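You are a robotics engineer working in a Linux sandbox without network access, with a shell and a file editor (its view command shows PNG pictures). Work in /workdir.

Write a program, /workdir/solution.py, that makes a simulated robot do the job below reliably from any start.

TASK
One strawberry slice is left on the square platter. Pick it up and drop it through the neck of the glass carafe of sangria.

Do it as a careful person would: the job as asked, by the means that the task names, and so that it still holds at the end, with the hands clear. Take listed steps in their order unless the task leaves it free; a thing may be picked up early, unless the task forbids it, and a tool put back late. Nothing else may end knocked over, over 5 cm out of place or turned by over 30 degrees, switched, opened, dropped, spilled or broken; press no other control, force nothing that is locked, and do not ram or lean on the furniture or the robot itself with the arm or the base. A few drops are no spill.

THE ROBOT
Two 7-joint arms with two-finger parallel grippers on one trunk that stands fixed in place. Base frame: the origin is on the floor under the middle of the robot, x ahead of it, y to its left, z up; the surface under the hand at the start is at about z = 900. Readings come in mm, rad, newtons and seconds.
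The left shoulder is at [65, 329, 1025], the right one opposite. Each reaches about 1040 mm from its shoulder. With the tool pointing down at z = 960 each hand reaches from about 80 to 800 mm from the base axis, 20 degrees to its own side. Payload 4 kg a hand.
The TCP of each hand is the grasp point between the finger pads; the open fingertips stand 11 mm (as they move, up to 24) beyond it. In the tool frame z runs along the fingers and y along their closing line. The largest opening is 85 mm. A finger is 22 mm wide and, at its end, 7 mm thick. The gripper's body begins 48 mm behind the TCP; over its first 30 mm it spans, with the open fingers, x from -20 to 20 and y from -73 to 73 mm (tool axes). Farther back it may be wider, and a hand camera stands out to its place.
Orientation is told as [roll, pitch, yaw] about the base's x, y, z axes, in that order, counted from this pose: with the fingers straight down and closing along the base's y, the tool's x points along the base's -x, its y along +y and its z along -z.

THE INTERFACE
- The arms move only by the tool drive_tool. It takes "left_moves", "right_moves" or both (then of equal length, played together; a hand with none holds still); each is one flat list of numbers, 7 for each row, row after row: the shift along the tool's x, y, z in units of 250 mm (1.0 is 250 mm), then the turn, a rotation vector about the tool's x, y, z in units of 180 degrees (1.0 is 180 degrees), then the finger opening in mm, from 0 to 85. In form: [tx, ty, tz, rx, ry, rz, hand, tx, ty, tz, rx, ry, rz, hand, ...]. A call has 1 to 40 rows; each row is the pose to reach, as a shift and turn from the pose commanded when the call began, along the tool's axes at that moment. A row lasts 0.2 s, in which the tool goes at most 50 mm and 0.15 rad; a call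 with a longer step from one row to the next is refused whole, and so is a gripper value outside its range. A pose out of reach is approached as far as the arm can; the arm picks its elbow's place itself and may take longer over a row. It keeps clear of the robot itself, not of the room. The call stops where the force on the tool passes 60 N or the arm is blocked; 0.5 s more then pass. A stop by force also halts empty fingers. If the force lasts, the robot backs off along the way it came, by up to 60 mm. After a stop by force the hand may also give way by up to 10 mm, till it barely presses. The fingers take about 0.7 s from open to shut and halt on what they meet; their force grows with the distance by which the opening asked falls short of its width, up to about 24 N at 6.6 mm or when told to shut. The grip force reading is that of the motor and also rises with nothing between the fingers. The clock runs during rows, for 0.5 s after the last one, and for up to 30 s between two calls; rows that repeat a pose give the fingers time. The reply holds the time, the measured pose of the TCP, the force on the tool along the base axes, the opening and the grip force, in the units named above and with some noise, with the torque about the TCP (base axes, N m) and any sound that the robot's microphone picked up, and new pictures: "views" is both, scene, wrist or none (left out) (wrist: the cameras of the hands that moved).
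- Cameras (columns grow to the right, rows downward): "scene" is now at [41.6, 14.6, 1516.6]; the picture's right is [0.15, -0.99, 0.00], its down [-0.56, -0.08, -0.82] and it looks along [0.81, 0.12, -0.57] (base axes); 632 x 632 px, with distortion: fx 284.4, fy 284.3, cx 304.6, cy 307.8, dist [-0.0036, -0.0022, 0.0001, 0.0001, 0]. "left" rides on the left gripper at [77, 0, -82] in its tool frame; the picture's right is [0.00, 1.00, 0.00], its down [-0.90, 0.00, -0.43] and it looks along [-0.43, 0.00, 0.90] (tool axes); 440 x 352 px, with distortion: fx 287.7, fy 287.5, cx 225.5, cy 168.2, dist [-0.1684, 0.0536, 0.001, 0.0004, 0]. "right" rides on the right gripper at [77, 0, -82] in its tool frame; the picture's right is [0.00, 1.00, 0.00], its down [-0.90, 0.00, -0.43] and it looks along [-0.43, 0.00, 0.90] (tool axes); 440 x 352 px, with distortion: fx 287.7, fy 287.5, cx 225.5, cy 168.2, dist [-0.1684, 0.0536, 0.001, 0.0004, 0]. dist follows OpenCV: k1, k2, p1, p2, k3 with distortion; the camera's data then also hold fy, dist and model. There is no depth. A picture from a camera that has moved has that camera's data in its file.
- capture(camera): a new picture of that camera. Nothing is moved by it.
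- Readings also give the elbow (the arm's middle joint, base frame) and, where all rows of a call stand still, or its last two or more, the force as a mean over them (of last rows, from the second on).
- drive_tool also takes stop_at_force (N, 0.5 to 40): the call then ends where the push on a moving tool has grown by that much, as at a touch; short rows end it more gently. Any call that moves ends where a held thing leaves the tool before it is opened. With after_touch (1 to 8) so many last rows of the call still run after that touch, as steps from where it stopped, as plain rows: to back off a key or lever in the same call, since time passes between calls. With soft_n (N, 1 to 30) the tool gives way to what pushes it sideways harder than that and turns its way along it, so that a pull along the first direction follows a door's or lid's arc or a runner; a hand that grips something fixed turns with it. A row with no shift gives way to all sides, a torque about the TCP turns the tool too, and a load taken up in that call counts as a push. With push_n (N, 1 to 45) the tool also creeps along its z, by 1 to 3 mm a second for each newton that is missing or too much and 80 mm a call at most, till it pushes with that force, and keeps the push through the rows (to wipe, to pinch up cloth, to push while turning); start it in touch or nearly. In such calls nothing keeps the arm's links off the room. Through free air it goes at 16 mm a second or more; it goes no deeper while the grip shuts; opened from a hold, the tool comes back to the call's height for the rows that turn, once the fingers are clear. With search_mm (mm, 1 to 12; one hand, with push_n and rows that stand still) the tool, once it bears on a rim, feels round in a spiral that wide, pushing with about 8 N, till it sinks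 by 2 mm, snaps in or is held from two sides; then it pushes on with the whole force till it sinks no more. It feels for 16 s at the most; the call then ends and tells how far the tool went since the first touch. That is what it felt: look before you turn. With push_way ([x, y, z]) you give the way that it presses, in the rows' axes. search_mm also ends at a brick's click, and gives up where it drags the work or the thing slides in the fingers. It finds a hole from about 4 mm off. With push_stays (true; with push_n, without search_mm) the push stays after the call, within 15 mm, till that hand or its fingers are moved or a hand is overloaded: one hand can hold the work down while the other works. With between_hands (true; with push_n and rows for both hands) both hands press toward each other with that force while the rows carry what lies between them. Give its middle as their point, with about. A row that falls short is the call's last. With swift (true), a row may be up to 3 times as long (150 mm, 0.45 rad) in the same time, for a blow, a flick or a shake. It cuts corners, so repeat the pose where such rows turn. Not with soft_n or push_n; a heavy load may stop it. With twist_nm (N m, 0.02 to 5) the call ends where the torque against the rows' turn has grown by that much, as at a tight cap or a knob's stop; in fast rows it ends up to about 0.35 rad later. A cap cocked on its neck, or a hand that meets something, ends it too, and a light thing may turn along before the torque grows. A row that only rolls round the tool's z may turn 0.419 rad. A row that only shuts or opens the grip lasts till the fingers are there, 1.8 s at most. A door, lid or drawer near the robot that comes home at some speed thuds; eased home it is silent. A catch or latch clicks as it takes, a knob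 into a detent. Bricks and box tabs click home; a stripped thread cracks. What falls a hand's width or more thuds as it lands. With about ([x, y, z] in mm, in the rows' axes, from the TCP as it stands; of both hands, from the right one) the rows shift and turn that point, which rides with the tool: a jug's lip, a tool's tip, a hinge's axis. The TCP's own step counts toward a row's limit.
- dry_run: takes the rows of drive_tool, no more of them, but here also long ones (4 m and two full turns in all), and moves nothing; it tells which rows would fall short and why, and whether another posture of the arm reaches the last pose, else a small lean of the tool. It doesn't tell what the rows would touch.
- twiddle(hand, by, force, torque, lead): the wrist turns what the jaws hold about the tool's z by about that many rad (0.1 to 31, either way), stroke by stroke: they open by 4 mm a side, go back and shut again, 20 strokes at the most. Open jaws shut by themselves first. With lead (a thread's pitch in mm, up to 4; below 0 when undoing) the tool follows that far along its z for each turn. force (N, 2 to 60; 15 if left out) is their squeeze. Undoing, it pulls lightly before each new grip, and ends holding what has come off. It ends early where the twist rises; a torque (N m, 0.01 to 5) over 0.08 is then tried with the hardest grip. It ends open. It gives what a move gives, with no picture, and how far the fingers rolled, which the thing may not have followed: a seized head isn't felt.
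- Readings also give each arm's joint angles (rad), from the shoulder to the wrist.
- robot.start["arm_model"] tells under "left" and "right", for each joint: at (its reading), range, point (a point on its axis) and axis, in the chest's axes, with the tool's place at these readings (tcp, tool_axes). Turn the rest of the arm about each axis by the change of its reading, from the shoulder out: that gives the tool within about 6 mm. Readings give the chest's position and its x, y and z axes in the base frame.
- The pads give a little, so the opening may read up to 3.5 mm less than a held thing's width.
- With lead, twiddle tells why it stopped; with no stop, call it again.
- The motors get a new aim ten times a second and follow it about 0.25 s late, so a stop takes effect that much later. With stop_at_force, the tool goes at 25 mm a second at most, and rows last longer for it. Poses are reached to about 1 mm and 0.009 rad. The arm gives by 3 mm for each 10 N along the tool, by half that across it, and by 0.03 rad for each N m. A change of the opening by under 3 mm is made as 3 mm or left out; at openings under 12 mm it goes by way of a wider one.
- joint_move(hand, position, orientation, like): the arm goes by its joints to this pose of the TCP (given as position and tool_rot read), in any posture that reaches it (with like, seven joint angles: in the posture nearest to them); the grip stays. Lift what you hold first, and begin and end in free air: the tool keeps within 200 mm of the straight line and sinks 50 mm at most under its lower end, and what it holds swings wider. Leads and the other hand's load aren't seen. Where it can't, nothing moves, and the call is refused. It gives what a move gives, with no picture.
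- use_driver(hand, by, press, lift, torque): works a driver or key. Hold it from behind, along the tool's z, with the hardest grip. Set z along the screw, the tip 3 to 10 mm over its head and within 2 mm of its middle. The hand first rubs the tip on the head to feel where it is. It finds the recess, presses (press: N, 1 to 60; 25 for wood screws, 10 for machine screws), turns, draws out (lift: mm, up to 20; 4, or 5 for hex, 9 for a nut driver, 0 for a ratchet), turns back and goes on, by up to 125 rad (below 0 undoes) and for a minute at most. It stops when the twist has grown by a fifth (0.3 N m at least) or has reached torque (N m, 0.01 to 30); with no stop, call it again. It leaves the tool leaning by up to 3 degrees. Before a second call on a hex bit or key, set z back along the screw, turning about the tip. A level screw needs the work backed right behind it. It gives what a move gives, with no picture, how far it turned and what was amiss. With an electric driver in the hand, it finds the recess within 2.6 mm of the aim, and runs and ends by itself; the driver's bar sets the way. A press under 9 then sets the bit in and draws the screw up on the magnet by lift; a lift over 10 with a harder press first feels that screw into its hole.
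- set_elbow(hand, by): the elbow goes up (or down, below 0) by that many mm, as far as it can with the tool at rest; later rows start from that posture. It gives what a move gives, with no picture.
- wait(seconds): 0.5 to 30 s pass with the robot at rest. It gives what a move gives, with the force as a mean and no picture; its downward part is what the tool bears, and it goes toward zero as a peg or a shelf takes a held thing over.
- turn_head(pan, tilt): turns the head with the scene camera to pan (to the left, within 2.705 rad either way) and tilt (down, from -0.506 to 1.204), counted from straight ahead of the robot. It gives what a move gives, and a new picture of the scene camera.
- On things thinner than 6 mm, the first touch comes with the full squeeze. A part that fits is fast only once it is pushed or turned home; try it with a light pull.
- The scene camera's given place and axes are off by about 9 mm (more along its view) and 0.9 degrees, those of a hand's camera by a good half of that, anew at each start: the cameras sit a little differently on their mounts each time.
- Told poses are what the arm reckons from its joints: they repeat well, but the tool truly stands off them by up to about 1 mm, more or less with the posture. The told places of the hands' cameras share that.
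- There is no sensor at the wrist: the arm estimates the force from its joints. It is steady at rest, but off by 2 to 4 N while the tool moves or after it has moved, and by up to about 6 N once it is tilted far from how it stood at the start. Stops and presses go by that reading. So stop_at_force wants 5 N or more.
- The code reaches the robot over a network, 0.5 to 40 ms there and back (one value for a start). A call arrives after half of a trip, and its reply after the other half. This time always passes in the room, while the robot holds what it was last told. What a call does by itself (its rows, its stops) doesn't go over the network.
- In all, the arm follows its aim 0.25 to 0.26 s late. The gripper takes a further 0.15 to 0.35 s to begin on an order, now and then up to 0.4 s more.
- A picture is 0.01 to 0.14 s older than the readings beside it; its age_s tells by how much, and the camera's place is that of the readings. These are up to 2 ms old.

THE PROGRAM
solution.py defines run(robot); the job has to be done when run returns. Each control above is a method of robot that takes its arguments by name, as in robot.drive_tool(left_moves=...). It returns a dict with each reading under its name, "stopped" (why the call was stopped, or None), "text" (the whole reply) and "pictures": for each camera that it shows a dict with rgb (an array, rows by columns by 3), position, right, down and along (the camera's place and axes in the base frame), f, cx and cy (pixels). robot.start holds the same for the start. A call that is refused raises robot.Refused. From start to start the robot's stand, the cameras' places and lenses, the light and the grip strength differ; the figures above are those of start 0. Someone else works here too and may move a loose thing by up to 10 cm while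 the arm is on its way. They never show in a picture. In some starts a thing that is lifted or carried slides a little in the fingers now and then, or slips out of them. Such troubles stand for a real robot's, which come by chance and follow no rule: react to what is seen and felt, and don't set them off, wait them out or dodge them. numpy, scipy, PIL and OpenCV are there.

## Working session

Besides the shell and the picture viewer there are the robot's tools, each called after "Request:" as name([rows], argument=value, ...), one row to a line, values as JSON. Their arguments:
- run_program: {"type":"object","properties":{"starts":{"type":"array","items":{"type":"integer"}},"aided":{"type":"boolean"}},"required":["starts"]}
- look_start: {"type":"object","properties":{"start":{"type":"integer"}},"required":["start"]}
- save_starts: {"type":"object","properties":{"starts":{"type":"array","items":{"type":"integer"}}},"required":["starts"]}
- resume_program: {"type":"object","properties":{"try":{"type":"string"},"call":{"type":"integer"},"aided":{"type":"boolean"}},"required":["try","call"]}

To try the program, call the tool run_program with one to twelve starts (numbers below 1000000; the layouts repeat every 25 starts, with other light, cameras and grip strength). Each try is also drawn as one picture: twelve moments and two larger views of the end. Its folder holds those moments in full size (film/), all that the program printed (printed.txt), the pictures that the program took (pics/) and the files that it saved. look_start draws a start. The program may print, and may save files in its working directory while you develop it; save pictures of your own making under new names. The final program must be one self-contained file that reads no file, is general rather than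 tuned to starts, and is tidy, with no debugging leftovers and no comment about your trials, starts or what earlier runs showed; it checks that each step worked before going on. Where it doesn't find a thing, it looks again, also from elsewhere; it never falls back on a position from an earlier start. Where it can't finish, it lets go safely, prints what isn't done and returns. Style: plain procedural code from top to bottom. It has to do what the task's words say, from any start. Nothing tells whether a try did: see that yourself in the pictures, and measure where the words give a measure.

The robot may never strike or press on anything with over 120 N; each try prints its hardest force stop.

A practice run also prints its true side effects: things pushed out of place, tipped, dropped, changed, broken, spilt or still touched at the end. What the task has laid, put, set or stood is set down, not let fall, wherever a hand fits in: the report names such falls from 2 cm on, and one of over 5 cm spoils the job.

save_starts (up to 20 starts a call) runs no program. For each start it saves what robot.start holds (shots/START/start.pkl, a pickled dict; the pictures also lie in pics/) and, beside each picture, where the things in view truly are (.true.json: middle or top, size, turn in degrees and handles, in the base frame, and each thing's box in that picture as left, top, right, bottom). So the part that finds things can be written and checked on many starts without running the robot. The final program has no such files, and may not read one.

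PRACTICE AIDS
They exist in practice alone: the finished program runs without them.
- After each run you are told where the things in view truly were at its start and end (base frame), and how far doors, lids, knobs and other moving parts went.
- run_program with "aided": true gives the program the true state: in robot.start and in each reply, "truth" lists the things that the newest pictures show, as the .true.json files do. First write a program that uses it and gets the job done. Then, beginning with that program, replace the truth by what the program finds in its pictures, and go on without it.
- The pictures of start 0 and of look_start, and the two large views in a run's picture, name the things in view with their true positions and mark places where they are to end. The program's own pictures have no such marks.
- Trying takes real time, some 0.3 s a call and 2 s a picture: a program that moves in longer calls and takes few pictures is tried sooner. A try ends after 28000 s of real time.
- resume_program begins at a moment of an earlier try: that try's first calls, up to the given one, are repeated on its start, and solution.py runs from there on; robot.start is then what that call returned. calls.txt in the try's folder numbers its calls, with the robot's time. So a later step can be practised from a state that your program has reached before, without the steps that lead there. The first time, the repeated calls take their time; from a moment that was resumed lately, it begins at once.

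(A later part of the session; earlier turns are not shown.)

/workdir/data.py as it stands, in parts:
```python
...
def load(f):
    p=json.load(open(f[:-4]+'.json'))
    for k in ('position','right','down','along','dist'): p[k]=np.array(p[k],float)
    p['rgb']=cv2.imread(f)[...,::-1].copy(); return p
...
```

```bash
cd /workdir && for d in runs/012_* runs/013_*; do echo $d; head -c 1500 $d/printed.txt; done; sed -n 45,80p runs/012_start0/solution.py
```

```text
runs/012_start0
event (22, 42, 42.4, 2.0, 22.0, 0.1) 12
runs/012_start1
event (22, 26, 26.4, 1.9, 22.0, 0.1) 5
runs/012_start4
runs/012_start6
runs/013_start1
23 23.2 [0.1, 0.2, 0.0] 23.2 0.0 [  0.  -1. -37.] 0
22.8 22.8 [0.4, 0.4, 0.3] 22.8 0.1 [ -0.  -4. -21.] 0
22.6 22.8 [0.1, 0.6, 0.7] 22.8 0.3 [ -0.  -4. -21.] 0
22.6 23.2 [0.3, 0.7, 0.3] 23.2 0.3 [ -1.  -4. -21.] 0
22.6 23.2 [0.0, 0.0, 0.2] 23.2 0.4 [  0.  -4. -21.] 0
22.4 22.4 [0.4, 0.1, 1.0] 22.4 0.2 [ -0.  -4. -21.] 1
22.4 22.8 [0.8, 0.7, 0.4] 22.8 0.7 [ -0.  -4. -20.] 0
22.4 22.8 [0.6, 0.2, 0.3] 22.8 0.5 [ -1.  -3. -21.] 1
event (21, 42, 42.4, 1.3, 18.4, 12.9) 11
runs/013_start10
23 23.8 [0.2, 0.1, 0.1] 23.8 0.0 [  0.  -2. -36.] 0
22.8 22.6 [0.0, 1.0, 0.3] 22.6 0.5 [ -1.  -7. -20.] 1
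22.6 22.6 [0.5, 0.4, 0.3] 22.6 0.6 [ -1.  -7. -20.] 1
22.6 22.6 [0.4, 1.3, 0.0] 22.6 0.4 [ -0.  -7. -20.] 0
22.6 22.6 [0.2, 0.3, 0.6] 23.0 0.0 [ -0.  -7. -20.] 0
22.4 23.0 [0.4, 0.9, 0.2] 23.0 0.3 [ -0.  -7. -20.] 0
22.4 23.0 [0.1, 0.6, 0.4] 23.0 0.3 [ -0.  -7. -20.] 0
22.4 22.2 [0.2, 0.7, 0.3] 22.2 0.6 [ -1.  -7. -20.] 1
event (21, 42, 42.1, 1.8, 17.9, 0.1) 2
runs/013_start6
23 23.2 [0.2, 0.3, 0.2] 23.2 0.9 [ -1.  -2. -21.] 0
22.8 23.2 [0.0, 0.8, 0.7] 23.2 0.3 [ -0.  -1. -22.] 0
22.6 23.2 [0.1, 0.3, 0.1] 23.2 0.2 [  0.  -1. -22.] 1
22.6 23.2 [0.4, 0.2, 0.2] 23.2 0.6 [ -0.  -1. -22.] 0
22.6 23.2 [0.2, 0.1, 0.1] 23.2 0.0 [ -1.  -2. -22.] 0
22.4 22.4 [0.7, 0.1, 0.8] 22.4 0.4 [ -1.  -1. -22.] 1
22.4 22.4 [0.5, 0.5, 0.2] 22.4 0.4 [ -1.  -1. -22.] 1
22.4 22.4 [0.1, 0.6, 1.0] 22.8 0.7 [ -0.  -2. -21.] 1
event (21, 42, 42.4, 2.0, 21.1, 0.2) 9
runs/013_start9
23 23.6 [0.1, 0.0, 0.1] 23.6 0.1 [  1.  -2. -36.] 0
22.8 22.8 [0.3, 0.3, 0.1] 22.8 1.0 [  0.  -2. -21.] 1
22.6 23.2 [0.6, 0.2, 0.7] 23.2 0.1 [  0.  -2. -20.] 1
22.6 23.2 [0.7, 0.5, 0.1] 23.2 0.6 [  0.  -2. -20.] 1
22.6 23.2 [0.1, 0.2, 0.3] 23.2 0.2 [  0.  -3. -23.] 4
22.4 22.4 [0.4, 0.7, 0.5] 22.4 0.4 [  0.  -2. -20.] 1
22.4 22.8 [0.4, 0.0, 0.4] 22.8 0.6 [ -0.  -3. -21.] 0
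22.4 23.2 [0.7, 0.5, 0.6] 23.2 1.2 [  0.  -3. -20.] 1
event (21, 42, 42.4, 2.0, 21.2, 0.1) 2
    R = axes(-np.pi/2)
    r = robot.joint_move(hand=h, position=[s[0], s[1]-40, 1130], orientation=[0,0,-np.pi/2], like=like)
    r = quiet(robot, r, [s[0], s[1]+2, 940], R, 42)
    r = quiet(robot, r, [s[0], s[1]+2, 922], R, 42, step=2, stop_at_force=6)
    return quiet(robot, r, pose(r, h)[0]+[0,0,2.5], R, 42)

def run(robot):
    h='right'; r=approach(robot); log=[]
    for w,n in ((23,4),(22.6,10),(22.3,24),(22,30),(21.7,30),(21.3,20),(21,20)):
        for k in range(n):
            pre = w+4 if k%2 else 42
            r = robot.drive_tool(right_moves=[0,0,0,0,0,0,pre]); t=r['t']; w0=r[h+'_gripper_width']
            r = robot.drive_tool(right_moves=[0,0,0,0,0,0,w])
            log.append((w,pre,w0,round(r['t']-t,2),r[h+'_gripper_width'],r[h+'_grasp_force']))
            json.dump(log,open('log.json','w'))
            if r['t']-t>1.85 or r[h+'_grasp_force']>7:
                print('event',log[-1],k); return
```

```bash
cd /workdir && cp solution.py grip_exp.py && cat > main.py <<'EOF'
"""Take the strawberry slice from the platter and drop it through the neck of the carafe.

The right hand does the job. Lengths are in mm and angles in rad, in the robot's base frame.
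"""
import cv2
import numpy as np
from scipy.ndimage import map_coordinates
from scipy.spatial.transform import Rotation

UP = np.array([0.0, 0.0, 1.0])

# The robot
DOWN = np.diag([-1.0, 1.0, -1.0])    # the tool's axes at orientation [0, 0, 0]
SHOULDER = np.array([65.0, -329.0, 1025.0])
REACH = 880.0                        # things farther from the shoulder are out of reach
TIP = 23.0                           # the fingertips stand this far beyond the TCP
POSTURES = ([-2.2, -0.5, -0.4, 1.4, -0.2, 1.5, 0.6],   # both leave the wrist room to turn
            [1.1, 0.5, 2.3, 1.4, -0.3, 1.5, 0.6])

# The things: heights, and the carafe's round parts as (radius, height)
COUNTER_Z = 900.0
PLATTER_Z = COUNTER_Z + 7
THICKNESS = 7.0
FRUIT_Z = COUNTER_Z + 130
NECK = (33.0, COUNTER_Z + 176)
RIM = (50.5, COUNTER_Z + 219)
CARAFE_SIDE = np.array([(40, COUNTER_Z), (54, COUNTER_Z + 50), (62, FRUIT_Z), (45, NECK[1]), RIM])

# The way of working
GAP = 42.0                           # opening with which the fingers go round the slice
CARRY_LEAN = 0.64                    # reaches over the carafe, with the camera looking down
TRAVEL_Z = RIM[1] + 70


# ---------------------------------------------------------------- geometry

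def grid(*ranges):
    return np.stack(np.meshgrid(*ranges, indexing="ij"), -1).reshape(-1, len(ranges))


def steps(reach, step):
    return np.arange(-reach, reach + step / 2, step)


def circle(radius, z, count, turn=0.0):
    angles = np.linspace(0, 2 * np.pi, count, endpoint=False) + turn
    return np.stack([radius * np.cos(angles), radius * np.sin(angles), np.full(count, z)], 1)


def at_height(point, z):
    return np.array([point[0], point[1], z])


def distance(a, b):
    """Level distance."""
    a, b = np.asarray(a), np.asarray(b)
    return np.hypot(a[..., 0] - b[..., 0], a[..., 1] - b[..., 1])


def wrap(angle, period=2 * np.pi):
    return (angle + period / 2) % period - period / 2


def bearing(point):
    """Direction of a point as seen from the shoulder."""
    return np.arctan2(point[1] - SHOULDER[1], point[0] - SHOULDER[0])


def tool_axes(heading, lean):
    """Camera side toward heading; the fingers point down, raised toward it by lean."""
    return Rotation.from_euler("yz", [lean, heading + np.pi]).as_matrix() @ DOWN


def pose_above(point, ahead=0.0, left=0.0):
    """Pose at travel height with the fingertips above a point, or ahead and left of it."""
    heading = bearing(point)
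    axes = tool_axes(heading, CARRY_LEAN)
    shift = Rotation.from_euler("z", heading).apply([ahead, left, 0.0])
    return at_height(point + shift - TIP * axes[:, 2], TRAVEL_Z), axes


def off_carafe(points, carafe):
    """How far each point lies outside the carafe."""
    side = distance(points, carafe) - np.interp(points[..., 2], CARAFE_SIDE[:, 1], CARAFE_SIDE[:, 0])
    return np.maximum(side, points[..., 2] - RIM[1])


def path_clearance(poses, carafe):
    """Least room between the carafe and the hand on its way through these poses."""
    hand = np.vstack([grid([-11, 11], [-30, 0, 30], [TIP, -20]),
                      grid([-20, 20], [-73, -35, 0, 35, 73], [-35, -78]),
                      grid([60, 95], [-50, 0, 50], [-68, -100])]
                     + [circle(55, z, 12) for z in range(-300, -99, 40)])
    room = np.inf
    for (p0, axes0), (p1, axes1) in zip(poses, poses[1:]):
        turn = Rotation.from_matrix(axes0.T @ axes1).as_rotvec()
        for part in np.linspace(0, 1, 12):
            axes = axes0 @ Rotation.from_rotvec(part * turn).as_matrix()
            room = min(room, off_carafe(p0 + part * (p1 - p0) + hand @ axes.T, carafe).min())
    return room


# ---------------------------------------------------------------- reading pictures

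def project(view, points, lens=True):
    rays = points - view["position"]
    depth = np.maximum(rays @ view["along"], 1.0)
    x, y = rays @ view["right"] / depth, rays @ view["down"] / depth
    k1, k2, p1, p2, k3 = view.get("dist", np.zeros(5)) if lens else np.zeros(5)
    r2 = np.minimum(x * x + y * y, 3.0)
    k = 1 + r2 * (k1 + r2 * (k2 + r2 * k3))
    u = x * k + 2 * p1 * x * y + p2 * (r2 + 2 * x * x)
    v = y * k + 2 * p2 * x * y + p1 * (r2 + 2 * y * y)
    return view["cx"] + view["f"] * u, view["cy"] + view.get("fy", view["f"]) * v


def sample(view, image, points, outside=0.0):
    u, v = project(view, points)
    return map_coordinates(image, [v, u], order=1, cval=outside)


def colours_at(view, points):
    rgb = view["rgb"].astype(np.float32)
    return np.stack([sample(view, rgb[..., i], points) for i in range(3)], -1)


def redness(rgb):
    """About 0 for grey, cream, brown and orange, 0.4 or more for strawberry."""
    r, g, b = np.moveaxis(np.log(rgb.astype(np.float32) + 15), -1, 0)
    return r - g - 0.6 * (g - b)


def log_grey(view, blur):
    return cv2.GaussianBlur(np.log(view["rgb"].astype(np.float32).mean(2) + 12), (0, 0), blur)


def hand_mask(view):
    """The pixels that the fingers, and what they hold, may cover."""
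    mask = np.zeros(view["rgb"].shape[:2], np.uint8)
    if "tcp" in view:
        half = view["opening"] / 2
        boxes = [grid([-18, 18], [-half, half], [14, 25])]
        for side in (-1, 1):
            boxes.append(grid([-12, 12], [side * half, side * (half + 12)], [-25, 25]))
            boxes.append(grid([-15, 15], [side * half, side * 75], [-60, -20]))
        for box in boxes:
            corners = np.stack(project(view, view["tcp"] + box @ view["axes"].T, lens=False), 1)
            cv2.fillConvexPoly(mask, cv2.convexHull(corners.astype(np.int32)), 1)
    return mask > 0


def camera_axes(view):
    return np.array([view["down"], view["right"], view["along"]])


def camera_offset(views):
    """Where the hand camera sits against its told place, from the edges of the finger pads."""
    y, back = GAP / 2, TIP - 35
    edges = [((11, y, TIP), (11, y + 7, TIP), (0, 0, 1), 6),
             ((10, y, TIP), (-10, y, TIP), (0, 1, 0), 6),
             ((-11, y, TIP - 2), (-11, y, back + 2), (0, 1, 0), 8),
             ((11, y + 7, TIP - 1), (11, y + 7, back + 1), (0, 1, 0), 8),
             ((11, y + 1.5, TIP - 1), (11, y + 1.5, back + 1), (0, 1, 0), 8),
             ((11, y + 2, back), (11, y + 7, back), (0, 0, 1), 4)]
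    points = np.vstack([np.linspace(a, b, n) for a, b, _, n in edges])
    across = np.vstack([np.tile(normal, (n, 1)) for _, _, normal, n in edges])
    points, across = (np.vstack([a, a * [1, -1, 1]]) for a in (points, across))
    best = np.zeros(3)
    for reach, step, blur, gap in ((15, 1.5, 1.5, 1.0), (2, 0.4, 0.8, 0.6)):
        offsets = best + grid(steps(reach, step), steps(reach, step), steps(2 * reach, step))
        score = 0
        for view in views:
            grey = log_grey(view, blur)
            origin = view["tcp"] - ((offsets - view["offset"]) @ camera_axes(view))[:, None]
            a, b = (sample(view, grey, origin + (points + s * across) @ view["axes"].T) for s in (gap, -gap))
            score = score + np.sqrt(np.abs(a - b)).mean(1)
        best = offsets[np.argmax(score)]
    return best


def slices_in(view, centre, reach, step):
    """Red patches of a slice's size with a pale core, in the level of centre; nearest first."""
    count = len(steps(reach, step))
    points = (centre + grid(steps(reach, step), steps(reach, step), [0])).reshape(count, count, 3)
    rgb = colours_at(view, points)
    grey = rgb.mean(2)
    red = cv2.GaussianBlur(redness(rgb), (0, 0), 0.7 / step)
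    mask = cv2.morphologyEx((red > 0.28).astype(np.uint8), cv2.MORPH_CLOSE, np.ones((3, 3)))
    total, labels, stats, _ = cv2.connectedComponentsWithStats(mask)
    found = []
    for label in range(1, total):
        if not 100 < stats[label, cv2.CC_STAT_AREA] * step ** 2 < 1200:
            continue
        hull = cv2.convexHull(np.argwhere(labels == label)[:, ::-1].astype(np.int32))
        body = cv2.fillConvexPoly(np.zeros_like(mask), hull, 1)
        inward = cv2.distanceTransform(body, cv2.DIST_L2, 3) * step
        outward = cv2.distanceTransform(1 - body, cv2.DIST_L2, 3) * step
        core = inward > 0.55 * inward.max()
        flesh = (inward > 1.2) & ~core
        around = (outward > 4) & (outward < 14)
        area = points[body > 0]
        main_axes = np.linalg.eigh(np.cov(area[:, :2].T))[1]
        width, length = np.ptp(area[:, :2] @ main_axes, axis=0)
        if not (11 < width < 32 and 20 < length < 43):
            continue
        pale = np.log((rgb[core, 1].mean() + 5) / (rgb[flesh, 1].mean() + 5))
        if pale > 0.05:
            found.append({"top": area.mean(0), "area": area, "width": width, "pale": pale,
                          "heading": np.arctan2(main_axes[1, 1], main_axes[0, 1]),
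                          "ground": np.percentile(grey[around], 20) / np.median(view["rgb"])})
    return sorted(found, key=lambda piece: distance(piece["top"], centre))


def carafe_in(view, centre, reach):
    """Rough place of the carafe, from the red fruit afloat on its dark body; None if not seen."""
    rgb = cv2.GaussianBlur(view["rgb"].astype(np.float32), (0, 0), 0.8)
    level, free = np.median(rgb[..., 0]), ~hand_mask(view)
    fruit = np.clip((redness(rgb) - 0.1) / 0.25, 0, 1) * (rgb[..., 0] > 0.8 * level) * free
    drink = np.maximum(np.clip(2 - rgb[..., 1] / (0.3 * level), 0, 1) * free, fruit)
    surface = np.vstack([circle(r, FRUIT_Z, n) for r, n in ((10, 6), (22, 12), (34, 18), (45, 18))])
    body = np.vstack([circle(r, COUNTER_Z + z, 10) for r, z in ((20, 30), (30, 60), (40, 90))])
    places = at_height(centre, 0) + grid(steps(reach, 5), steps(reach, 5), [0])
    places = places[distance(places, SHOULDER) < REACH]
    score = (sample(view, fruit, places[:, None] + surface).mean(1)
             * sample(view, drink, places[:, None] + body).mean(1))
    return places[np.argmax(score)] if score.max() > 0.2 else None


def mouth_in(view, centre, reach):
    """Exact place of the carafe, from the rings of its neck and rim; None if they don't stand out."""
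    grey = log_grey(view, 1.0)
    grey[hand_mask(view)] = np.nan

    def ring_score(places, gap):
        score = 0
        for radius, z in (NECK, RIM):
            outer, inner, before, after = (
                sample(view, grey, places[:, None] + circle(radius + out, z, 64, turn / radius), np.nan)
                for out, turn in ((gap, 0), (-gap, 0), (0, gap), (0, -gap)))
            across, along = outer - inner, before - after
            edge = (across * np.abs(across) - 0.5 * along ** 2) / (across ** 2 + along ** 2 + 0.01)
            score = score + np.nan_to_num(edge).mean(1)
        return score

    places = at_height(centre, 0) + grid(steps(reach, 2), steps(reach, 2), [0])
    score = ring_score(places, 1.6)
    best = places[np.argmax(score)]
    if score.max() < max(0.22, 1.4 * score[distance(places, best) > 15].max()):
        return None
    places = best + grid(steps(2, 0.5), steps(2, 0.5), [0])
    return places[np.argmax(ring_score(places, 1.2))]


def between_pads(view, hold):
    """The colours of the patch between the pads where a held slice shows."""
    patch = hold + grid(steps(9, 0.5) - 2, steps(8, 0.5), [-THICKNESS / 2])
    return colours_at(view, view["tcp"] + patch @ view["axes"].T)


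# ---------------------------------------------------------------- moving and looking

def pose(job):
    now = job["now"]
    axes = Rotation.from_euler("xyz", now["right_tool_rot"]).as_matrix() @ DOWN
    return np.array(now["right_position"], float), axes


def drive(job, position, axes, step, **options):
    """Go straight to a pose, by at most step in a row."""
    here, here_axes = pose(job)
    shift = here_axes.T @ (position - here)
    turn = Rotation.from_matrix(here_axes.T @ axes).as_rotvec()
    count = int(min(40, max(np.linalg.norm(shift) / step, np.linalg.norm(turn) / 0.12) + 1))
    rows = [[*(shift * part / 250), *(turn * part / np.pi), job["opening"]]
            for part in np.arange(1, count + 1) / count]
    job["now"] = job["robot"].drive_tool(right_moves=np.ravel(rows).tolist(), **options)


def move(job, position, axes, step=30):
    """A move through free air, which has to arrive."""
    for _ in range(2):
        drive(job, position, axes, step)
        here, here_axes = pose(job)
        if job["now"]["stopped"]:
            raise RuntimeError("the arm was stopped: " + job["now"]["stopped"])
        if np.linalg.norm(here - position) < 5 and Rotation.from_matrix(here_axes.T @ axes).magnitude() < 0.05:
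            return
    raise RuntimeError(f"the hand doesn't get to {np.round(position)}")


def touches(job, position, axes, step):
    """A slow move that ends at a touch; tells whether there was one."""
    drive(job, position, axes, step, stop_at_force=6)
    return bool(job["now"]["stopped"])


def set_opening(job, opening, rows=1):
    job["opening"] = float(opening)
    job["now"] = job["robot"].drive_tool(right_moves=[0, 0, 0, 0, 0, 0, job["opening"]] * rows)


def look(job):
    """A picture of the hand camera, with its corrected place and the hand's pose."""
    job["now"] = job["robot"].drive_tool(right_moves=[0, 0, 0, 0, 0, 0, job["opening"]], views="wrist")
    view = dict(job["now"]["pictures"]["right"], opening=job["opening"], offset=job["offset"])
    view["tcp"], view["axes"] = pose(job)
    view["position"] = view["position"] + job["offset"] @ camera_axes(view)
    return view


def look_with_head(job, pan, tilt):
    job["now"] = job["robot"].turn_head(pan=pan, tilt=tilt)
    return job["now"]["pictures"]["scene"]


def feels_slice(job):
    """Whether the pads press on something. The force is near the noise, so it is read often."""
    forces = []
    while len(forces) < 8:
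        job["now"] = job["robot"].wait(seconds=0.5)
        forces.append(job["now"]["right_grasp_force"])
        if len(forces) >= 3 and max(forces) < 0.25:
            return False
    return np.mean(forces) > 0.21


def holds_slice(job, view):
    return np.mean(redness(between_pads(view, job["hold"])) > 0.28) > 0.3 or feels_slice(job)


# ---------------------------------------------------------------- the steps

def survey(job):
    """Find the slice, on its pale platter, and the carafe with the head camera."""
    middle = np.array([500.0, 0.0, PLATTER_Z + THICKNESS])
    for pan, tilt in ((0, 0.8), (0, 0.6), (0.4, 0.8), (-0.4, 0.8), (0, 1.0)):
        view = look_with_head(job, pan, tilt)
        for piece in slices_in(view, middle, 420, 1.5):
            if job["slice"] is None and piece["ground"] > 1.3 and distance(piece["top"], SHOULDER) < REACH:
                job["slice"] = piece["top"]
        if job["carafe"] is None:
            job["carafe"] = carafe_in(view, middle, 450)
        if job["slice"] is not None and job["carafe"] is not None:
            return
    raise RuntimeError("the slice is not in sight" if job["slice"] is None else "the carafe is not in sight")


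def get_ready(job):
    """Rise over the things on the counter and swing the arm into its working posture."""
    here, axes = pose(job)
    drive(job, at_height(here, TRAVEL_Z + 20), axes, 30)
    joints = job["now"]["right_joint angles"]
    like = POSTURES[0] if joints[0] + joints[2] < 0 else POSTURES[1]
    position, axes = pose_above(job["slice"], ahead=-90)
    job["now"] = job["robot"].joint_move(
        hand="right", position=(position + 20 * UP).tolist(), like=like,
        orientation=Rotation.from_matrix(axes @ DOWN).as_euler("xyz").tolist())
    set_opening(job, GAP)


def measure_carafe(job):
    """Find the carafe's mouth from above, from one place after another."""
    for ahead, left in ((-30, 0), (-70, 0), (-130, 0), (-70, 0), (-110, -80), (-110, 60), (-70, 0)):
        move(job, *pose_above(job["carafe"], ahead, left))
        view = look(job)
        mouth = mouth_in(view, job["carafe"], 110)
        if mouth is not None:
            job["carafe"] = mouth
            return
        rough = carafe_in(view, job["carafe"], 200)
        if rough is None:
            rough = carafe_in(look_with_head(job, 0, 0.8), job["carafe"], 200)
        if rough is not None:
            job["carafe"] = rough
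    raise RuntimeError("the carafe's mouth is not to be seen")


def loose_slice(job, view):
    """A slice that lies outside the carafe in this picture, if there is one."""
    for piece in slices_in(view, at_height(job["slice"], PLATTER_Z + THICKNESS), 360, 1.0):
        sight_line = np.linspace(piece["top"], view["position"], 80)
        if (off_carafe(sight_line, job["carafe"]).min() > -4
                and distance(piece["top"], SHOULDER) < REACH
                and sum(distance(piece["top"], place) < 25 for place in job["mistaken"]) < 2):
            return piece
    return None


def search(job):
    """Look for the slice where it last lay, then all round the carafe."""
    for thing, ahead, left in (("slice", -90, 0), ("slice", -40, -80), ("slice", -40, 60),
                               ("carafe", -110, -110), ("carafe", -110, 70), ("carafe", 10, -110),
                               ("carafe", 10, 70)):
        move(job, *pose_above(job[thing], ahead, left))
        piece = loose_slice(job, look(job))
        if piece is not None:
            return piece
    move(job, *pose_above(job["slice"], -40, -220))
    return loose_slice(job, look_with_head(job, 0, 0.8))


def grasp_pose(piece, heading, lean):
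    """The TCP's place, the tool's axes, and where in those axes the slice's middle then lies."""
    axes = tool_axes(heading, lean)
    lowest = np.array([-11.0 if lean else 0.0, 0.0, TIP])
    hold = lowest + (THICKNESS / 2 - 2) * axes[2]
    return piece["top"] - THICKNESS / 2 * UP - axes @ hold, axes, hold


def plan_grasp(job, piece):
    """Heading and lean for the grasp: across the slice and upright, unless the carafe is in the way."""
    choices = []
    for heading in piece["heading"] + np.arange(24) * np.pi / 12:
        twist = abs(wrap(heading - bearing(piece["top"])))
        askew = abs(wrap(heading - piece["heading"], np.pi))
        choices += [(askew + lean + 0.1 * twist, heading, lean) for lean in (0, 0.5, 0.8) if twist < 1.7]
    for _, heading, lean in sorted(choices):
        position, axes, _ = grasp_pose(piece, heading, lean)
        path = [pose_above(piece["top"]), (position - 70 * axes[:, 2], axes), (position, axes)]
        if path_clearance(path, job["carafe"]) > 10:
            return heading, lean
    raise RuntimeError("the slice lies too close to the carafe to be picked up")


def look_closely(job, piece, calibrate=False):
    """See the slice again from near by; None if it isn't where it was."""
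    view = look(job)
    if calibrate and len(job["pad_views"]) < 4:
        job["pad_views"].append(view)
        job["offset"] = camera_offset(job["pad_views"])
        view = look(job)
    for seen in slices_in(view, piece["top"], 55, 0.5):
        if seen["pale"] > 0.15 and seen["width"] > 16:
            return seen
    return None


def touch_down(job, position, axes):
    """Lower the fingertips till they touch; gives the height of what they stand on."""
    if not (touches(job, position + 8 * UP, axes, 4)
            or touches(job, at_height(position, COUNTER_Z + 10), axes, 2)):
        raise RuntimeError("the fingers find no surface under the slice")
    here, axes = pose(job)
    return here[2] + (grid([-11, 11], [0], [TIP]) @ axes[2]).min()


def straddle(job, piece):
    """Bring the open fingers down on both sides of the slice; None if it isn't there."""
    heading, lean = plan_grasp(job, piece)
    askew = None
    move(job, *pose_above(piece["top"]))
    for back in (70, 35):
        position, axes, _ = grasp_pose(piece, heading, lean)
        move(job, position - back * axes[:, 2], axes)
        piece = look_closely(job, piece, calibrate=True)
        if piece is None:
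            return None
        heading, lean = plan_grasp(job, piece)
    for _ in range(3):
        position, axes, job["hold"] = grasp_pose(piece, heading, lean)
        move(job, position - 25 * axes[:, 2], axes)
        piece["top"][2] = touch_down(job, position, axes) + THICKNESS
        move(job, pose(job)[0] + 2.3 * UP, axes)
        piece = look_closely(job, piece)
        if piece is None:
            return None
        here, axes = pose(job)
        along, across, _ = axes.T @ (grasp_pose(piece, heading, lean)[0] - here)
        if abs(along) < 3.5 and abs(across) < 2.5:
            return piece
        move(job, here - 25 * axes[:, 2], axes)
    return None


def close_gently(job, width):
    """Close in small steps till the pads are felt to touch: a full squeeze would crush the slice."""
    for opening in np.arange(width + 0.6, width - 5, -0.2):
        set_opening(job, opening + 4)
        set_opening(job, opening)
        if feels_slice(job):
            return True
    return False


def pick(job, piece):
    """Take the slice and bring it to travel height; tells whether it is then in the hand."""
    job["slice"] = piece["top"]
    if distance(piece["top"], job["carafe"]) < 190:
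        measure_carafe(job)
    set_opening(job, GAP)
    piece = straddle(job, piece)
    here, axes = pose(job)
    if piece is None:
        job["mistaken"].append(job["slice"])
    else:
        job["slice"], job["mistaken"] = piece["top"], []
        job["grasp"] = here, axes
        job["holding"] = close_gently(job, np.ptp(piece["area"] @ axes[:, 1]))
    move(job, here - 45 * axes[:, 2], axes, step=10)
    job["holding"] = job["holding"] and holds_slice(job, look(job))
    if not job["holding"]:
        set_opening(job, GAP)
    move(job, here - 70 * axes[:, 2], axes)
    move(job, *pose_above(job["slice"]))
    return job["holding"]


def lower_into_mouth(job):
    """Bring the slice down to the middle of the rim; False if the carafe isn't under it."""
    for height in (32, -3):
        axes = pose_above(job["carafe"])[1]
        position = at_height(job["carafe"], RIM[1] + height) - axes @ job["hold"]
        if height > 0:
            move(job, position, axes)
        elif touches(job, position, axes, 5):
            return False
        mouth = mouth_in(look(job), job["carafe"], 30)
        if mouth is None or distance(mouth, job["carafe"]) > 7:
            return False
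        job["carafe"] = mouth
    return True


def rise(job):
    here, axes = pose(job)
    move(job, at_height(here, TRAVEL_Z), axes)


def drop(job):
    """Carry the slice to the carafe and let it go; tells whether it was seen to leave the fingers there."""
    view = look(job)
    if not holds_slice(job, view):
        job["holding"] = False
        return False
    rough = carafe_in(view, job["carafe"], 160)
    if rough is not None:
        job["carafe"] = rough
    for _ in range(4):
        measure_carafe(job)
        if lower_into_mouth(job):
            break
        rise(job)
    else:
        raise RuntimeError("the slice can't be brought over the carafe's neck")
    before = between_pads(look(job), job["hold"])
    set_opening(job, job["opening"] + 14, rows=6)
    job["holding"] = False
    after = between_pads(look(job), job["hold"])
    rise(job)
    return np.mean(redness(before) > 0.28) > 0.3 and np.corrcoef(before[:, 1], after[:, 1])[0, 1] < 0.7


def do_job(job):
    survey(job)
    get_ready(job)
    piece = search(job)
    for _ in range(8):
        if piece is None:
            raise RuntimeError("the slice is not to be seen on the platter or the counter")
        if pick(job, piece) and drop(job):
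            move(job, *pose_above(job["carafe"], ahead=-140))
            piece = loose_slice(job, look(job))
            if piece is None:
                return
        else:
            piece = search(job)
    raise RuntimeError("the slice didn't stay in the fingers")


def let_go(job):
    """Put a held slice back where it was taken from, and lift the hand clear."""
    if job["holding"]:
        position, axes = job["grasp"]
        rise(job)
        move(job, *pose_above(job["slice"]))
        move(job, position - 70 * axes[:, 2], axes)
        touch_down(job, position, axes)
        move(job, pose(job)[0] + 2 * UP, axes)
        set_opening(job, GAP, rows=3)
    here, axes = pose(job)
    drive(job, here - 70 * axes[:, 2], axes, 20)


def run(robot):
    job = {"robot": robot, "now": robot.start, "opening": 85.0,
           "offset": np.zeros(3), "pad_views": [],
           "slice": None, "carafe": None, "mistaken": [],
           "holding": False, "hold": None, "grasp": None}
    try:
        do_job(job)
        print("Done: the slice is in the carafe.")
    except (RuntimeError, robot.Refused) as trouble:
        print(f"Not done: the slice was not seen to go into the carafe, as {trouble}.")
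        try:
            let_go(job)
        except (RuntimeError, robot.Refused) as trouble:
            print(f"The hand stays where it is, as {trouble}.")
EOF
cat > trailer.py <<'EOF'


import json as _json, time as _time
_L = open('trace.txt', 'w')
def _fmt(v):
    if isinstance(v, dict):
        return '{' + ' '.join(f'{k}={_fmt(x)}' for k, x in v.items() if k in ('top', 'width', 'pale', 'heading', 'ground')) + '}' if 'top' in v else '.'
    if isinstance(v, (list, tuple)): return '[' + ','.join(_fmt(x) for x in v[:4]) + ']'
    if isinstance(v, np.ndarray): return str(np.round(v, 1).tolist()) if v.size < 5 else 'M'
    if isinstance(v, (float, np.floating)): return '%.2f' % v
    return str(v)
_J = {}
def _wrap(name):
    f = globals()[name]
    def g(*a, **k):
        if a and isinstance(a[0], dict) and 'robot' in a[0]: _J['j'] = a[0]
        r = f(*a, **k); n = _J['j']['now']; extra = ''
        if name == 'drive': extra = f"{n['right_position']} q{np.round(n['right_joint angles'],2).tolist()} {n['stopped'] or ''}"[:150]
        if name == 'feels_slice': extra = f"w {_J['j']['opening']:.2f} {n['right_gripper_width']}"
        if name == 'look' and 'truth' in n: extra = str([(x['name'][:5], x['centre'], x.get('tilt')) for x in n['truth'] if x['name'] in ('strawberry slice', 'sangria carafe')])
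        if name == 'between_pads': extra = 'red %.2f' % np.mean(redness(r) > .28); _J['p'] = _J.get('p', []) + [r]; extra += ' corr %.2f' % np.corrcoef(_J['p'][-2][:, 1], r[:, 1])[0, 1] if len(_J['p']) > 1 else ''
        print(f"{n['t']:6.1f} {name}({' '.join(_fmt(x) for x in a[1:] if not isinstance(x, dict))}) -> {_fmt(r)} {extra}", file=_L, flush=True)
        return r
    globals()[name] = g
for _n in 'drive look slices_in carafe_in mouth_in camera_offset feels_slice holds_slice plan_grasp touch_down pick drop search loose_slice between_pads close_gently survey get_ready look_with_head'.split(): _wrap(_n)
EOF
cat main.py trailer.py > solution.py; python3 -c "
import main as m, base, numpy as np
print(np.abs(m.tool_axes(0.5,0.64)-base.axes(np.pi+0.5,0.64,0.5)).max())
print(m.grasp_pose({'top':np.array([420,0,914.])},np.pi/2,0)); print(m.grasp_pose({'top':np.array([420,0,914.])},0,0.8))
job={'carafe':np.array([660,0,0.])}
for x,y in ((420,0),(505,0),(540,0),(570,0),(590,0),(660,-100),(660,100),(740,0),(600,-60)):
  for h in (0,np.pi/2):
    try: print(x,y,h,m.plan_grasp(job,{'top':np.array([x,y,910.]),'heading':h}))
    except Exception as e: print(x,y,h,e)
"
```

```text
2.220446049250313e-16
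(array([420.,   0., 932.]), array([[ 2.22044605e-16,  1.00000000e+00,  0.00000000e+00],
       [ 1.00000000e+00, -2.22044605e-16,  0.00000000e+00],
       [ 0.00000000e+00,  0.00000000e+00, -1.00000000e+00]]), array([ 0. ,  0. , 21.5]))
(array([4.11164584e+02, 1.08202643e-15, 9.32915171e+02]), array([[ 6.96706709e-01, -1.22464680e-16,  7.17356091e-01],
       [-8.53219642e-17, -1.00000000e+00, -8.78507841e-17],
       [ 7.17356091e-01,  0.00000000e+00, -6.96706709e-01]]), array([-9.92396586,  0.        , 21.95493994]))
420 0 0 (np.float64(0.0), 0)
420 0 1.5707963267948966 (np.float64(1.5707963267948966), 0)
505 0 0 (np.float64(0.0), 0.5)
505 0 1.5707963267948966 (np.float64(1.5707963267948966), 0)
540 0 0 (np.float64(0.0), 0.5)
540 0 1.5707963267948966 (np.float64(7.592182246175333), 0.8)
570 0 0 (np.float64(0.0), 0.8)
570 0 1.5707963267948966 (np.float64(6.806784082777885), 0.8)
590 0 0 the slice lies too close to the carafe to be picked up
590 0 1.5707963267948966 the slice lies too close to the carafe to be picked up
660 -100 0 (np.float64(1.0471975511965976), 0.8)
660 -100 1.5707963267948966 (np.float64(1.5707963267948966), 0.8)
660 100 0 (np.float64(5.235987755982989), 0.8)
660 100 1.5707963267948966 (np.float64(5.235987755982988), 0.8)
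740 0 0 the slice lies too close to the carafe to be picked up
740 0 1.5707963267948966 the slice lies too close to the carafe to be picked up
600 -60 0 (np.float64(0.5235987755982988), 0.8)
600 -60 1.5707963267948966 (np.float64(7.330382858376184), 0.8)
```

Request:
run_program(starts=[11,12], aided=true)

```text
start 11: the program ran to its end; ended at 5 s after 4 calls; force stops 0; side effects: none; picture: runs/014_start11/film.png
truly, at the start (base frame, mm): strawberry slice middle [420.0, -2.0, 911.0], turned -90.0 degrees; sangria carafe middle [660.0, 0.0, 1009.0], turned -90.0 degrees; red wine bottle middle [604.0, 320.0, 1049.0], turned -102.0 degrees; brandy cap middle [725.0, -274.0, 1126.0], turned -137.0 degrees; brandy bottle middle [725.0, -274.0, 1017.0], turned -137.0 degrees; wooden spoon middle [552.0, 600.0, 908.0], turned 92.0 degrees; square platter middle [420.0, 0.0, 914.0], turned -90.0 degrees
truly, at the end (base frame, mm): strawberry slice middle [420.0, -2.0, 911.0], turned -90.0 degrees; sangria carafe middle [660.0, 0.0, 1009.0], turned -90.0 degrees; red wine bottle middle [604.0, 320.0, 1049.0], turned -102.0 degrees; brandy cap middle [725.0, -274.0, 1126.0], turned -137.0 degrees; wooden spoon middle [552.0, 600.0, 908.0], turned 92.0 degrees; square platter middle [420.0, 0.0, 914.0], turned -90.0 degrees
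Not done: the slice was not seen to go into the carafe, as it found no way there; nothing moved.

start 12: the program ran to its end; ended at 5 s after 4 calls; force stops 0; side effects: none; picture: runs/014_start12/film.png
truly, at the start (base frame, mm): strawberry slice middle [420.0, 48.0, 911.0], turned -90.0 degrees; sangria carafe middle [660.0, 50.0, 1009.0], turned -90.0 degrees; red wine bottle middle [604.0, 370.0, 1049.0], turned -102.0 degrees; square platter middle [420.0, 50.0, 914.0], turned -90.0 degrees; brandy cap middle [725.0, -224.0, 1126.0], turned -137.0 degrees; brandy bottle middle [725.0, -224.0, 1017.0], turned -137.0 degrees; wooden spoon middle [552.0, 650.0, 908.0], turned 92.0 degrees; serving drawer middle [476.0, 115.0, 761.0], slid to 0.0 (shut 0.0, open 400.0)
truly, at the end (base frame, mm): strawberry slice middle [420.0, 48.0, 911.0], turned -90.0 degrees; sangria carafe middle [660.0, 50.0, 1009.0], turned -90.0 degrees; red wine bottle middle [604.0, 370.0, 1049.0], turned -102.0 degrees; square platter middle [420.0, 50.0, 914.0], turned -90.0 degrees; brandy cap middle [725.0, -224.0, 1126.0], turned -137.0 degrees; wooden spoon middle [552.0, 650.0, 908.0], turned 92.0 degrees; serving drawer middle [476.0, 115.0, 761.0], slid to 0.0 (shut 0.0, open 400.0)
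truly, parts that move: serving drawer slides from 0 (shut) to 400 (open) mm: 0 at the start, 0 to 0 on the way, 0 at the end
Not done: the slice was not seen to go into the carafe, as it found no way there; nothing moved.
```

```bash
cd /workdir && python3 - <<'EOF'
import pickle
for s in range(11,24):
    print(s,pickle.load(open(f'shots/{s}/start.pkl','rb'))['right_joint angles'])
EOF
cat runs/014_start11/trace.txt; grep '^go' runs/006_start0/printed.txt | sed 's/.*\(\[[^[]*\] \[[^[]*\]\) t.*/\1/' | head -12
cat main.py > solution.py; cat >> solution.py <<'EOF'

def run(robot):
    job = {"robot": robot, "now": robot.start, "opening": 85.0}
    here, axes = pose(job)
    drive(job, at_height(here, TRAVEL_Z + 20), axes, 30)
    joints = job["now"]["right_joint angles"]; print(joints)
    like = POSTURES[0] if joints[0] + joints[2] < 0 else POSTURES[1]
    try:
        job['now']=robot.joint_move(hand='right',position=[380,-200,1210],orientation=[0,0,-np.pi/2],like=like)
    except robot.Refused as e:
        print('refused',e); return
    def rep(tag):
        n=job['now']; print(tag,n['t'],np.round(n['right_joint angles'],1).tolist(),np.round(n['right_elbow']).tolist())
    rep('ready')
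    for s in ([420,-52,914],[420,150,914],[330,-150,914]):
        s=np.array(s,float); c=s+[240,0,0]
        for tag,P in (('look',pose_above(s,-90)),('above',pose_above(s)),('low',(s+[0,0,60],tool_axes(np.pi/2,0))),('above',pose_above(s)),('mouth',pose_above(c,-30)),('L',pose_above(c,-110,70)),('R',pose_above(c,-110,-110))):
            try: move(job,*P)
            except RuntimeError as e: rep(tag+' '+str(e))
        rep('end')
EOF
```

```text
11 [1.824, -0.489, 1.22, 1.621, 0.463, 1.689, 2.553]
12 [1.82, -0.483, 1.225, 1.62, 0.456, 1.684, 2.562]
13 [1.408, -0.129, 1.295, 1.621, 0.124, 1.555, 3.023]
14 [-1.881, -0.311, -1.396, 1.569, -0.311, 1.627, -2.665]
15 [1.82, -0.483, 1.223, 1.621, 0.456, 1.684, 2.56]
16 [-1.881, -0.312, -1.398, 1.569, -0.309, 1.627, -2.667]
17 [1.82, -0.483, 1.223, 1.621, 0.456, 1.684, 2.56]
18 [1.408, -0.129, 1.295, 1.623, 0.124, 1.555, 3.023]
19 [1.41, -0.129, 1.295, 1.621, 0.124, 1.555, 3.023]
20 [-1.881, -0.312, -1.396, 1.569, -0.309, 1.627, -2.665]
21 [1.824, -0.489, 1.22, 1.621, 0.459, 1.686, 2.552]
22 [1.408, -0.129, 1.295, 1.621, 0.124, 1.555, 3.023]
23 [1.408, -0.129, 1.293, 1.621, 0.124, 1.555, 3.021]
   1.2 look_with_head(0 0.80) -> . 
   1.2 slices_in([500.0, 0.0, 914.0] 420 1.50) -> [{top=[448.1, -0.6, 914.0] width=23.10 pale=0.27 heading=1.52 ground=1.84},{top=[762.9, -313.3, 914.0] width=18.20 pale=0.09 heading=2.29 ground=0.30}] 
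   1.2 carafe_in([500.0, 0.0, 914.0] 450) -> [680.0, 5.0, 0.0] 
   1.2 survey() -> None 
   2.8 drive([373.5, -336.1, 1209.0] M 30) -> None [373.3, -336.6, 1208.5] q[1.88, -0.43, 1.23, 1.35, 0.44, 1.92, 2.62] 
   4.6 drive([373.2, -336.6, 1278.5] M 20) -> None [373.3, -336.7, 1278.9] q[2.04, -0.14, 1.87, 1.04, 0.15, 2.05, 3.05] 
[-1.845, -0.799, -1.7, 0.967, -0.845, 1.894, 1.316] [131.2, -31.9, 1313.0]
[-1.763, -0.892, -1.717, 1.246, -0.88, 1.665, 1.422] [111.0, -1.9, 1284.0]
[-1.749, -0.939, -1.745, 1.351, -0.925, 1.562, 1.473] [108.0, 10.1, 1267.8]
[-1.747, -0.951, -1.747, 1.353, -0.925, 1.559, 1.463] [108.1, 12.6, 1264.1]
[-1.745, -0.967, -1.759, 1.382, -0.942, 1.527, 1.478] [108.0, 17.1, 1258.1]
[-1.745, -0.963, -1.759, 1.379, -0.939, 1.529, 1.484] [108.1, 15.9, 1260.2]
[-1.754, -0.915, -1.737, 1.311, -0.901, 1.599, 1.45] [109.1, 3.9, 1277.0]
[-1.497, -0.738, -1.25, 1.372, -1.089, 1.395, 0.562] [29.1, -44.0, 1332.0]
[-1.902, -0.73, -1.471, 1.183, -1.189, 1.417, 0.66] [142.2, -57.0, 1334.1]
[-1.981, -0.782, -1.529, 1.107, -1.23, 1.401, 0.625] [170.0, -50.0, 1319.1]
[-2.068, -0.829, -1.583, 0.997, -1.269, 1.407, 0.579] [200.2, -48.2, 1304.1]
[-2.026, -0.855, -1.587, 1.101, -1.288, 1.34, 0.632] [190.9, -36.0, 1296.2]
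```

Request:
run_program(starts=[11,13,14], aided=true)

```text
start 11: the program ran to its end; ended at 50 s after 23 calls; force stops 0; side effects: none; picture: runs/015_start11/film.png
truly, at the start (base frame, mm): strawberry slice middle [420.0, -2.0, 911.0], turned -90.0 degrees; sangria carafe middle [660.0, 0.0, 1009.0], turned -90.0 degrees; red wine bottle middle [604.0, 320.0, 1049.0], turned -102.0 degrees; brandy cap middle [725.0, -274.0, 1126.0], turned -137.0 degrees; brandy bottle middle [725.0, -274.0, 1017.0], turned -137.0 degrees; wooden spoon middle [552.0, 600.0, 908.0], turned 92.0 degrees; square platter middle [420.0, 0.0, 914.0], turned -90.0 degrees
truly, at the end (base frame, mm): strawberry slice middle [420.0, -2.0, 911.0], turned -90.0 degrees; sangria carafe middle [660.0, 0.0, 1009.0], turned -90.0 degrees; brandy cap middle [725.0, -274.0, 1126.0], turned -137.0 degrees; red wine bottle middle [604.0, 320.0, 1049.0], turned -102.0 degrees; brandy bottle middle [725.0, -274.0, 1017.0], turned -137.0 degrees; wooden spoon middle [552.0, 600.0, 908.0], turned 92.0 degrees; square platter middle [420.0, 0.0, 914.0], turned -90.0 degrees; measuring cup middle [864.0, -318.0, 954.0], turned -107.0 degrees
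truly, parts that move: serving drawer slides from 0 (shut) to 400 (open) mm: 0 at the start, 0 to 0 on the way, 0 at the end; corkscrew worm turns from 0 (shut) to 90 (open) degrees: -0 at the start, -0 to -0 on the way, -0 at the end; corkscrew lever turns from 0 (shut) to 130 (open) degrees: 0 at the start, 0 to 0 on the way, 0 at the end
[1.88, -0.433, 1.227, 1.346, 0.435, 1.916, 2.615]
ready 5.0 [1.5, 0.2, 1.5, 1.3, -0.3, 1.9, 1.5] [81.0, -222.0, 1431.0]
end 19.4 [1.2, 0.4, 1.6, 1.5, -0.9, 1.3, 0.9] [140.0, -163.0, 1403.0]
end 32.9 [1.1, 0.7, 1.5, 1.1, -1.2, 1.4, 0.8] [191.0, -92.0, 1346.0]
end 50.2 [1.2, -0.3, 0.9, 1.7, 0.2, 1.0, 0.1] [17.0, -453.0, 1425.0]

start 13: the program ran to its end; ended at 51 s after 23 calls; force stops 0; side effects: none; picture: runs/015_start13/film.png
truly, at the start (base frame, mm): strawberry slice middle [420.0, -52.0, 911.0], turned -90.0 degrees; sangria carafe middle [660.0, -50.0, 1009.0], turned -90.0 degrees; red wine bottle middle [604.0, 270.0, 1049.0], turned -102.0 degrees; brandy cap middle [725.0, -324.0, 1126.0], turned -137.0 degrees; square platter middle [420.0, -50.0, 914.0], turned -90.0 degrees; wooden spoon middle [552.0, 550.0, 908.0], turned 92.0 degrees; brandy bottle middle [725.0, -324.0, 1017.0], turned -137.0 degrees; apple wedge middle [700.0, 510.0, 911.0], turned 0.0 degrees; orange slice middle [664.0, 567.0, 909.0], turned 75.0 degrees; garnish dish middle [700.0, 550.0, 916.0], turned -90.0 degrees
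truly, at the end (base frame, mm): strawberry slice middle [420.0, -52.0, 911.0], turned -90.0 degrees; sangria carafe middle [660.0, -50.0, 1009.0], turned -90.0 degrees; brandy cap middle [725.0, -324.0, 1126.0], turned -137.0 degrees; red wine bottle middle [604.0, 270.0, 1049.0], turned -102.0 degrees; brandy bottle middle [725.0, -324.0, 1017.0], turned -137.0 degrees; wooden spoon middle [552.0, 550.0, 908.0], turned 92.0 degrees; square platter middle [420.0, -50.0, 914.0], turned -90.0 degrees; apple wedge middle [700.0, 510.0, 911.0], turned 0.0 degrees; orange slice middle [664.0, 567.0, 909.0], turned 75.0 degrees; measuring cup middle [864.0, -368.0, 954.0], turned -107.0 degrees; garnish dish middle [700.0, 550.0, 916.0], turned -90.0 degrees
truly, parts that move: serving drawer slides from 0 (shut) to 400 (open) mm: 0 at the start, 0 to 0 on the way, 0 at the end; corkscrew worm turns from 0 (shut) to 90 (open) degrees: -0 at the start, -0 to -0 on the way, -0 at the end; corkscrew lever turns from 0 (shut) to 130 (open) degrees: 0 at the start, 0 to 0 on the way, 0 at the end
[1.737, -0.278, 1.349, 1.346, 0.281, 1.847, 2.826]
ready 5.6 [1.5, 0.2, 1.5, 1.3, -0.3, 1.9, 1.5] [80.0, -221.0, 1431.0]
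end 20.1 [1.2, 0.4, 1.6, 1.5, -0.9, 1.3, 0.9] [136.0, -165.0, 1405.0]
end 34.2 [1.1, 0.7, 1.5, 1.1, -1.2, 1.4, 0.8] [191.0, -92.0, 1347.0]
end 51.3 [1.2, -0.3, 0.9, 1.7, 0.2, 1.0, 0.1] [18.0, -448.0, 1427.0]

start 14: the program ran to its end; ended at 58 s after 23 calls; force stops 0; side effects: none; picture: runs/015_start14/film.png
truly, at the start (base frame, mm): strawberry slice middle [420.0, -2.0, 911.0], turned -90.0 degrees; sangria carafe middle [660.0, 0.0, 1009.0], turned -90.0 degrees; red wine bottle middle [604.0, 320.0, 1049.0], turned -102.0 degrees; brandy cap middle [725.0, -274.0, 1126.0], turned -137.0 degrees; brandy bottle middle [725.0, -274.0, 1017.0], turned -137.0 degrees; wooden spoon middle [552.0, 600.0, 908.0], turned 92.0 degrees; square platter middle [420.0, 0.0, 914.0], turned -90.0 degrees
truly, at the end (base frame, mm): strawberry slice middle [420.0, -2.0, 911.0], turned -90.0 degrees; sangria carafe middle [660.0, 0.0, 1009.0], turned -90.0 degrees; brandy cap middle [725.0, -274.0, 1126.0], turned -137.0 degrees; red wine bottle middle [604.0, 320.0, 1049.0], turned -102.0 degrees; brandy bottle middle [725.0, -274.0, 1017.0], turned -137.0 degrees; wooden spoon middle [552.0, 600.0, 908.0], turned 92.0 degrees; square platter middle [420.0, 0.0, 914.0], turned -90.0 degrees; measuring cup middle [864.0, -318.0, 954.0], turned -107.0 degrees
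truly, parts that move: serving drawer slides from 0 (shut) to 400 (open) mm: 0 at the start, 0 to 0 on the way, 0 at the end; corkscrew worm turns from 0 (shut) to 90 (open) degrees: -0 at the start, -0 to -0 on the way, -0 at the end; corkscrew lever turns from 0 (shut) to 130 (open) degrees: 0 at the start, 0 to 0 on the way, 0 at the end
[-1.976, -0.281, -1.445, 1.295, -0.298, 1.869, -2.695]
ready 14.5 [-1.8, -0.4, -1.5, 1.2, -0.4, 1.9, 1.7] [85.0, -170.0, 1413.0]
end 29.2 [-2.1, -0.5, -1.5, 1.4, -1.0, 1.3, 0.9] [147.0, -142.0, 1391.0]
end 43.1 [-2.1, -0.7, -1.7, 1.1, -1.2, 1.4, 0.8] [191.0, -90.0, 1345.0]
end 58.3 [-1.4, -0.3, -0.9, 1.7, -0.7, 1.2, 0.9] [33.0, -222.0, 1431.0]
```

```bash
cd /workdir && head -5 runs/015_start14/calls.txt | cut -c1-250; head -4 runs/006_start0/calls.txt | cut -c1-250; ls runs/015_start14/film
```

```text
1 1.1 s drive_tool
2 14.5 s joint_move
3 17.4 s drive_tool
4 18.5 s drive_tool
5 21.0 s drive_tool
1 1.2 s turn_head
2 13.8 s joint_move
3 15.2 s drive_tool
4 16.7 s drive_tool
00_0s.png
01_14s.png
02_21s.png
03_21s.png
04_27s.png
05_33s.png
06_40s.png
07_47s.png
08_53s.png
09_53s.png
10_58s.png
11_58s.png
```

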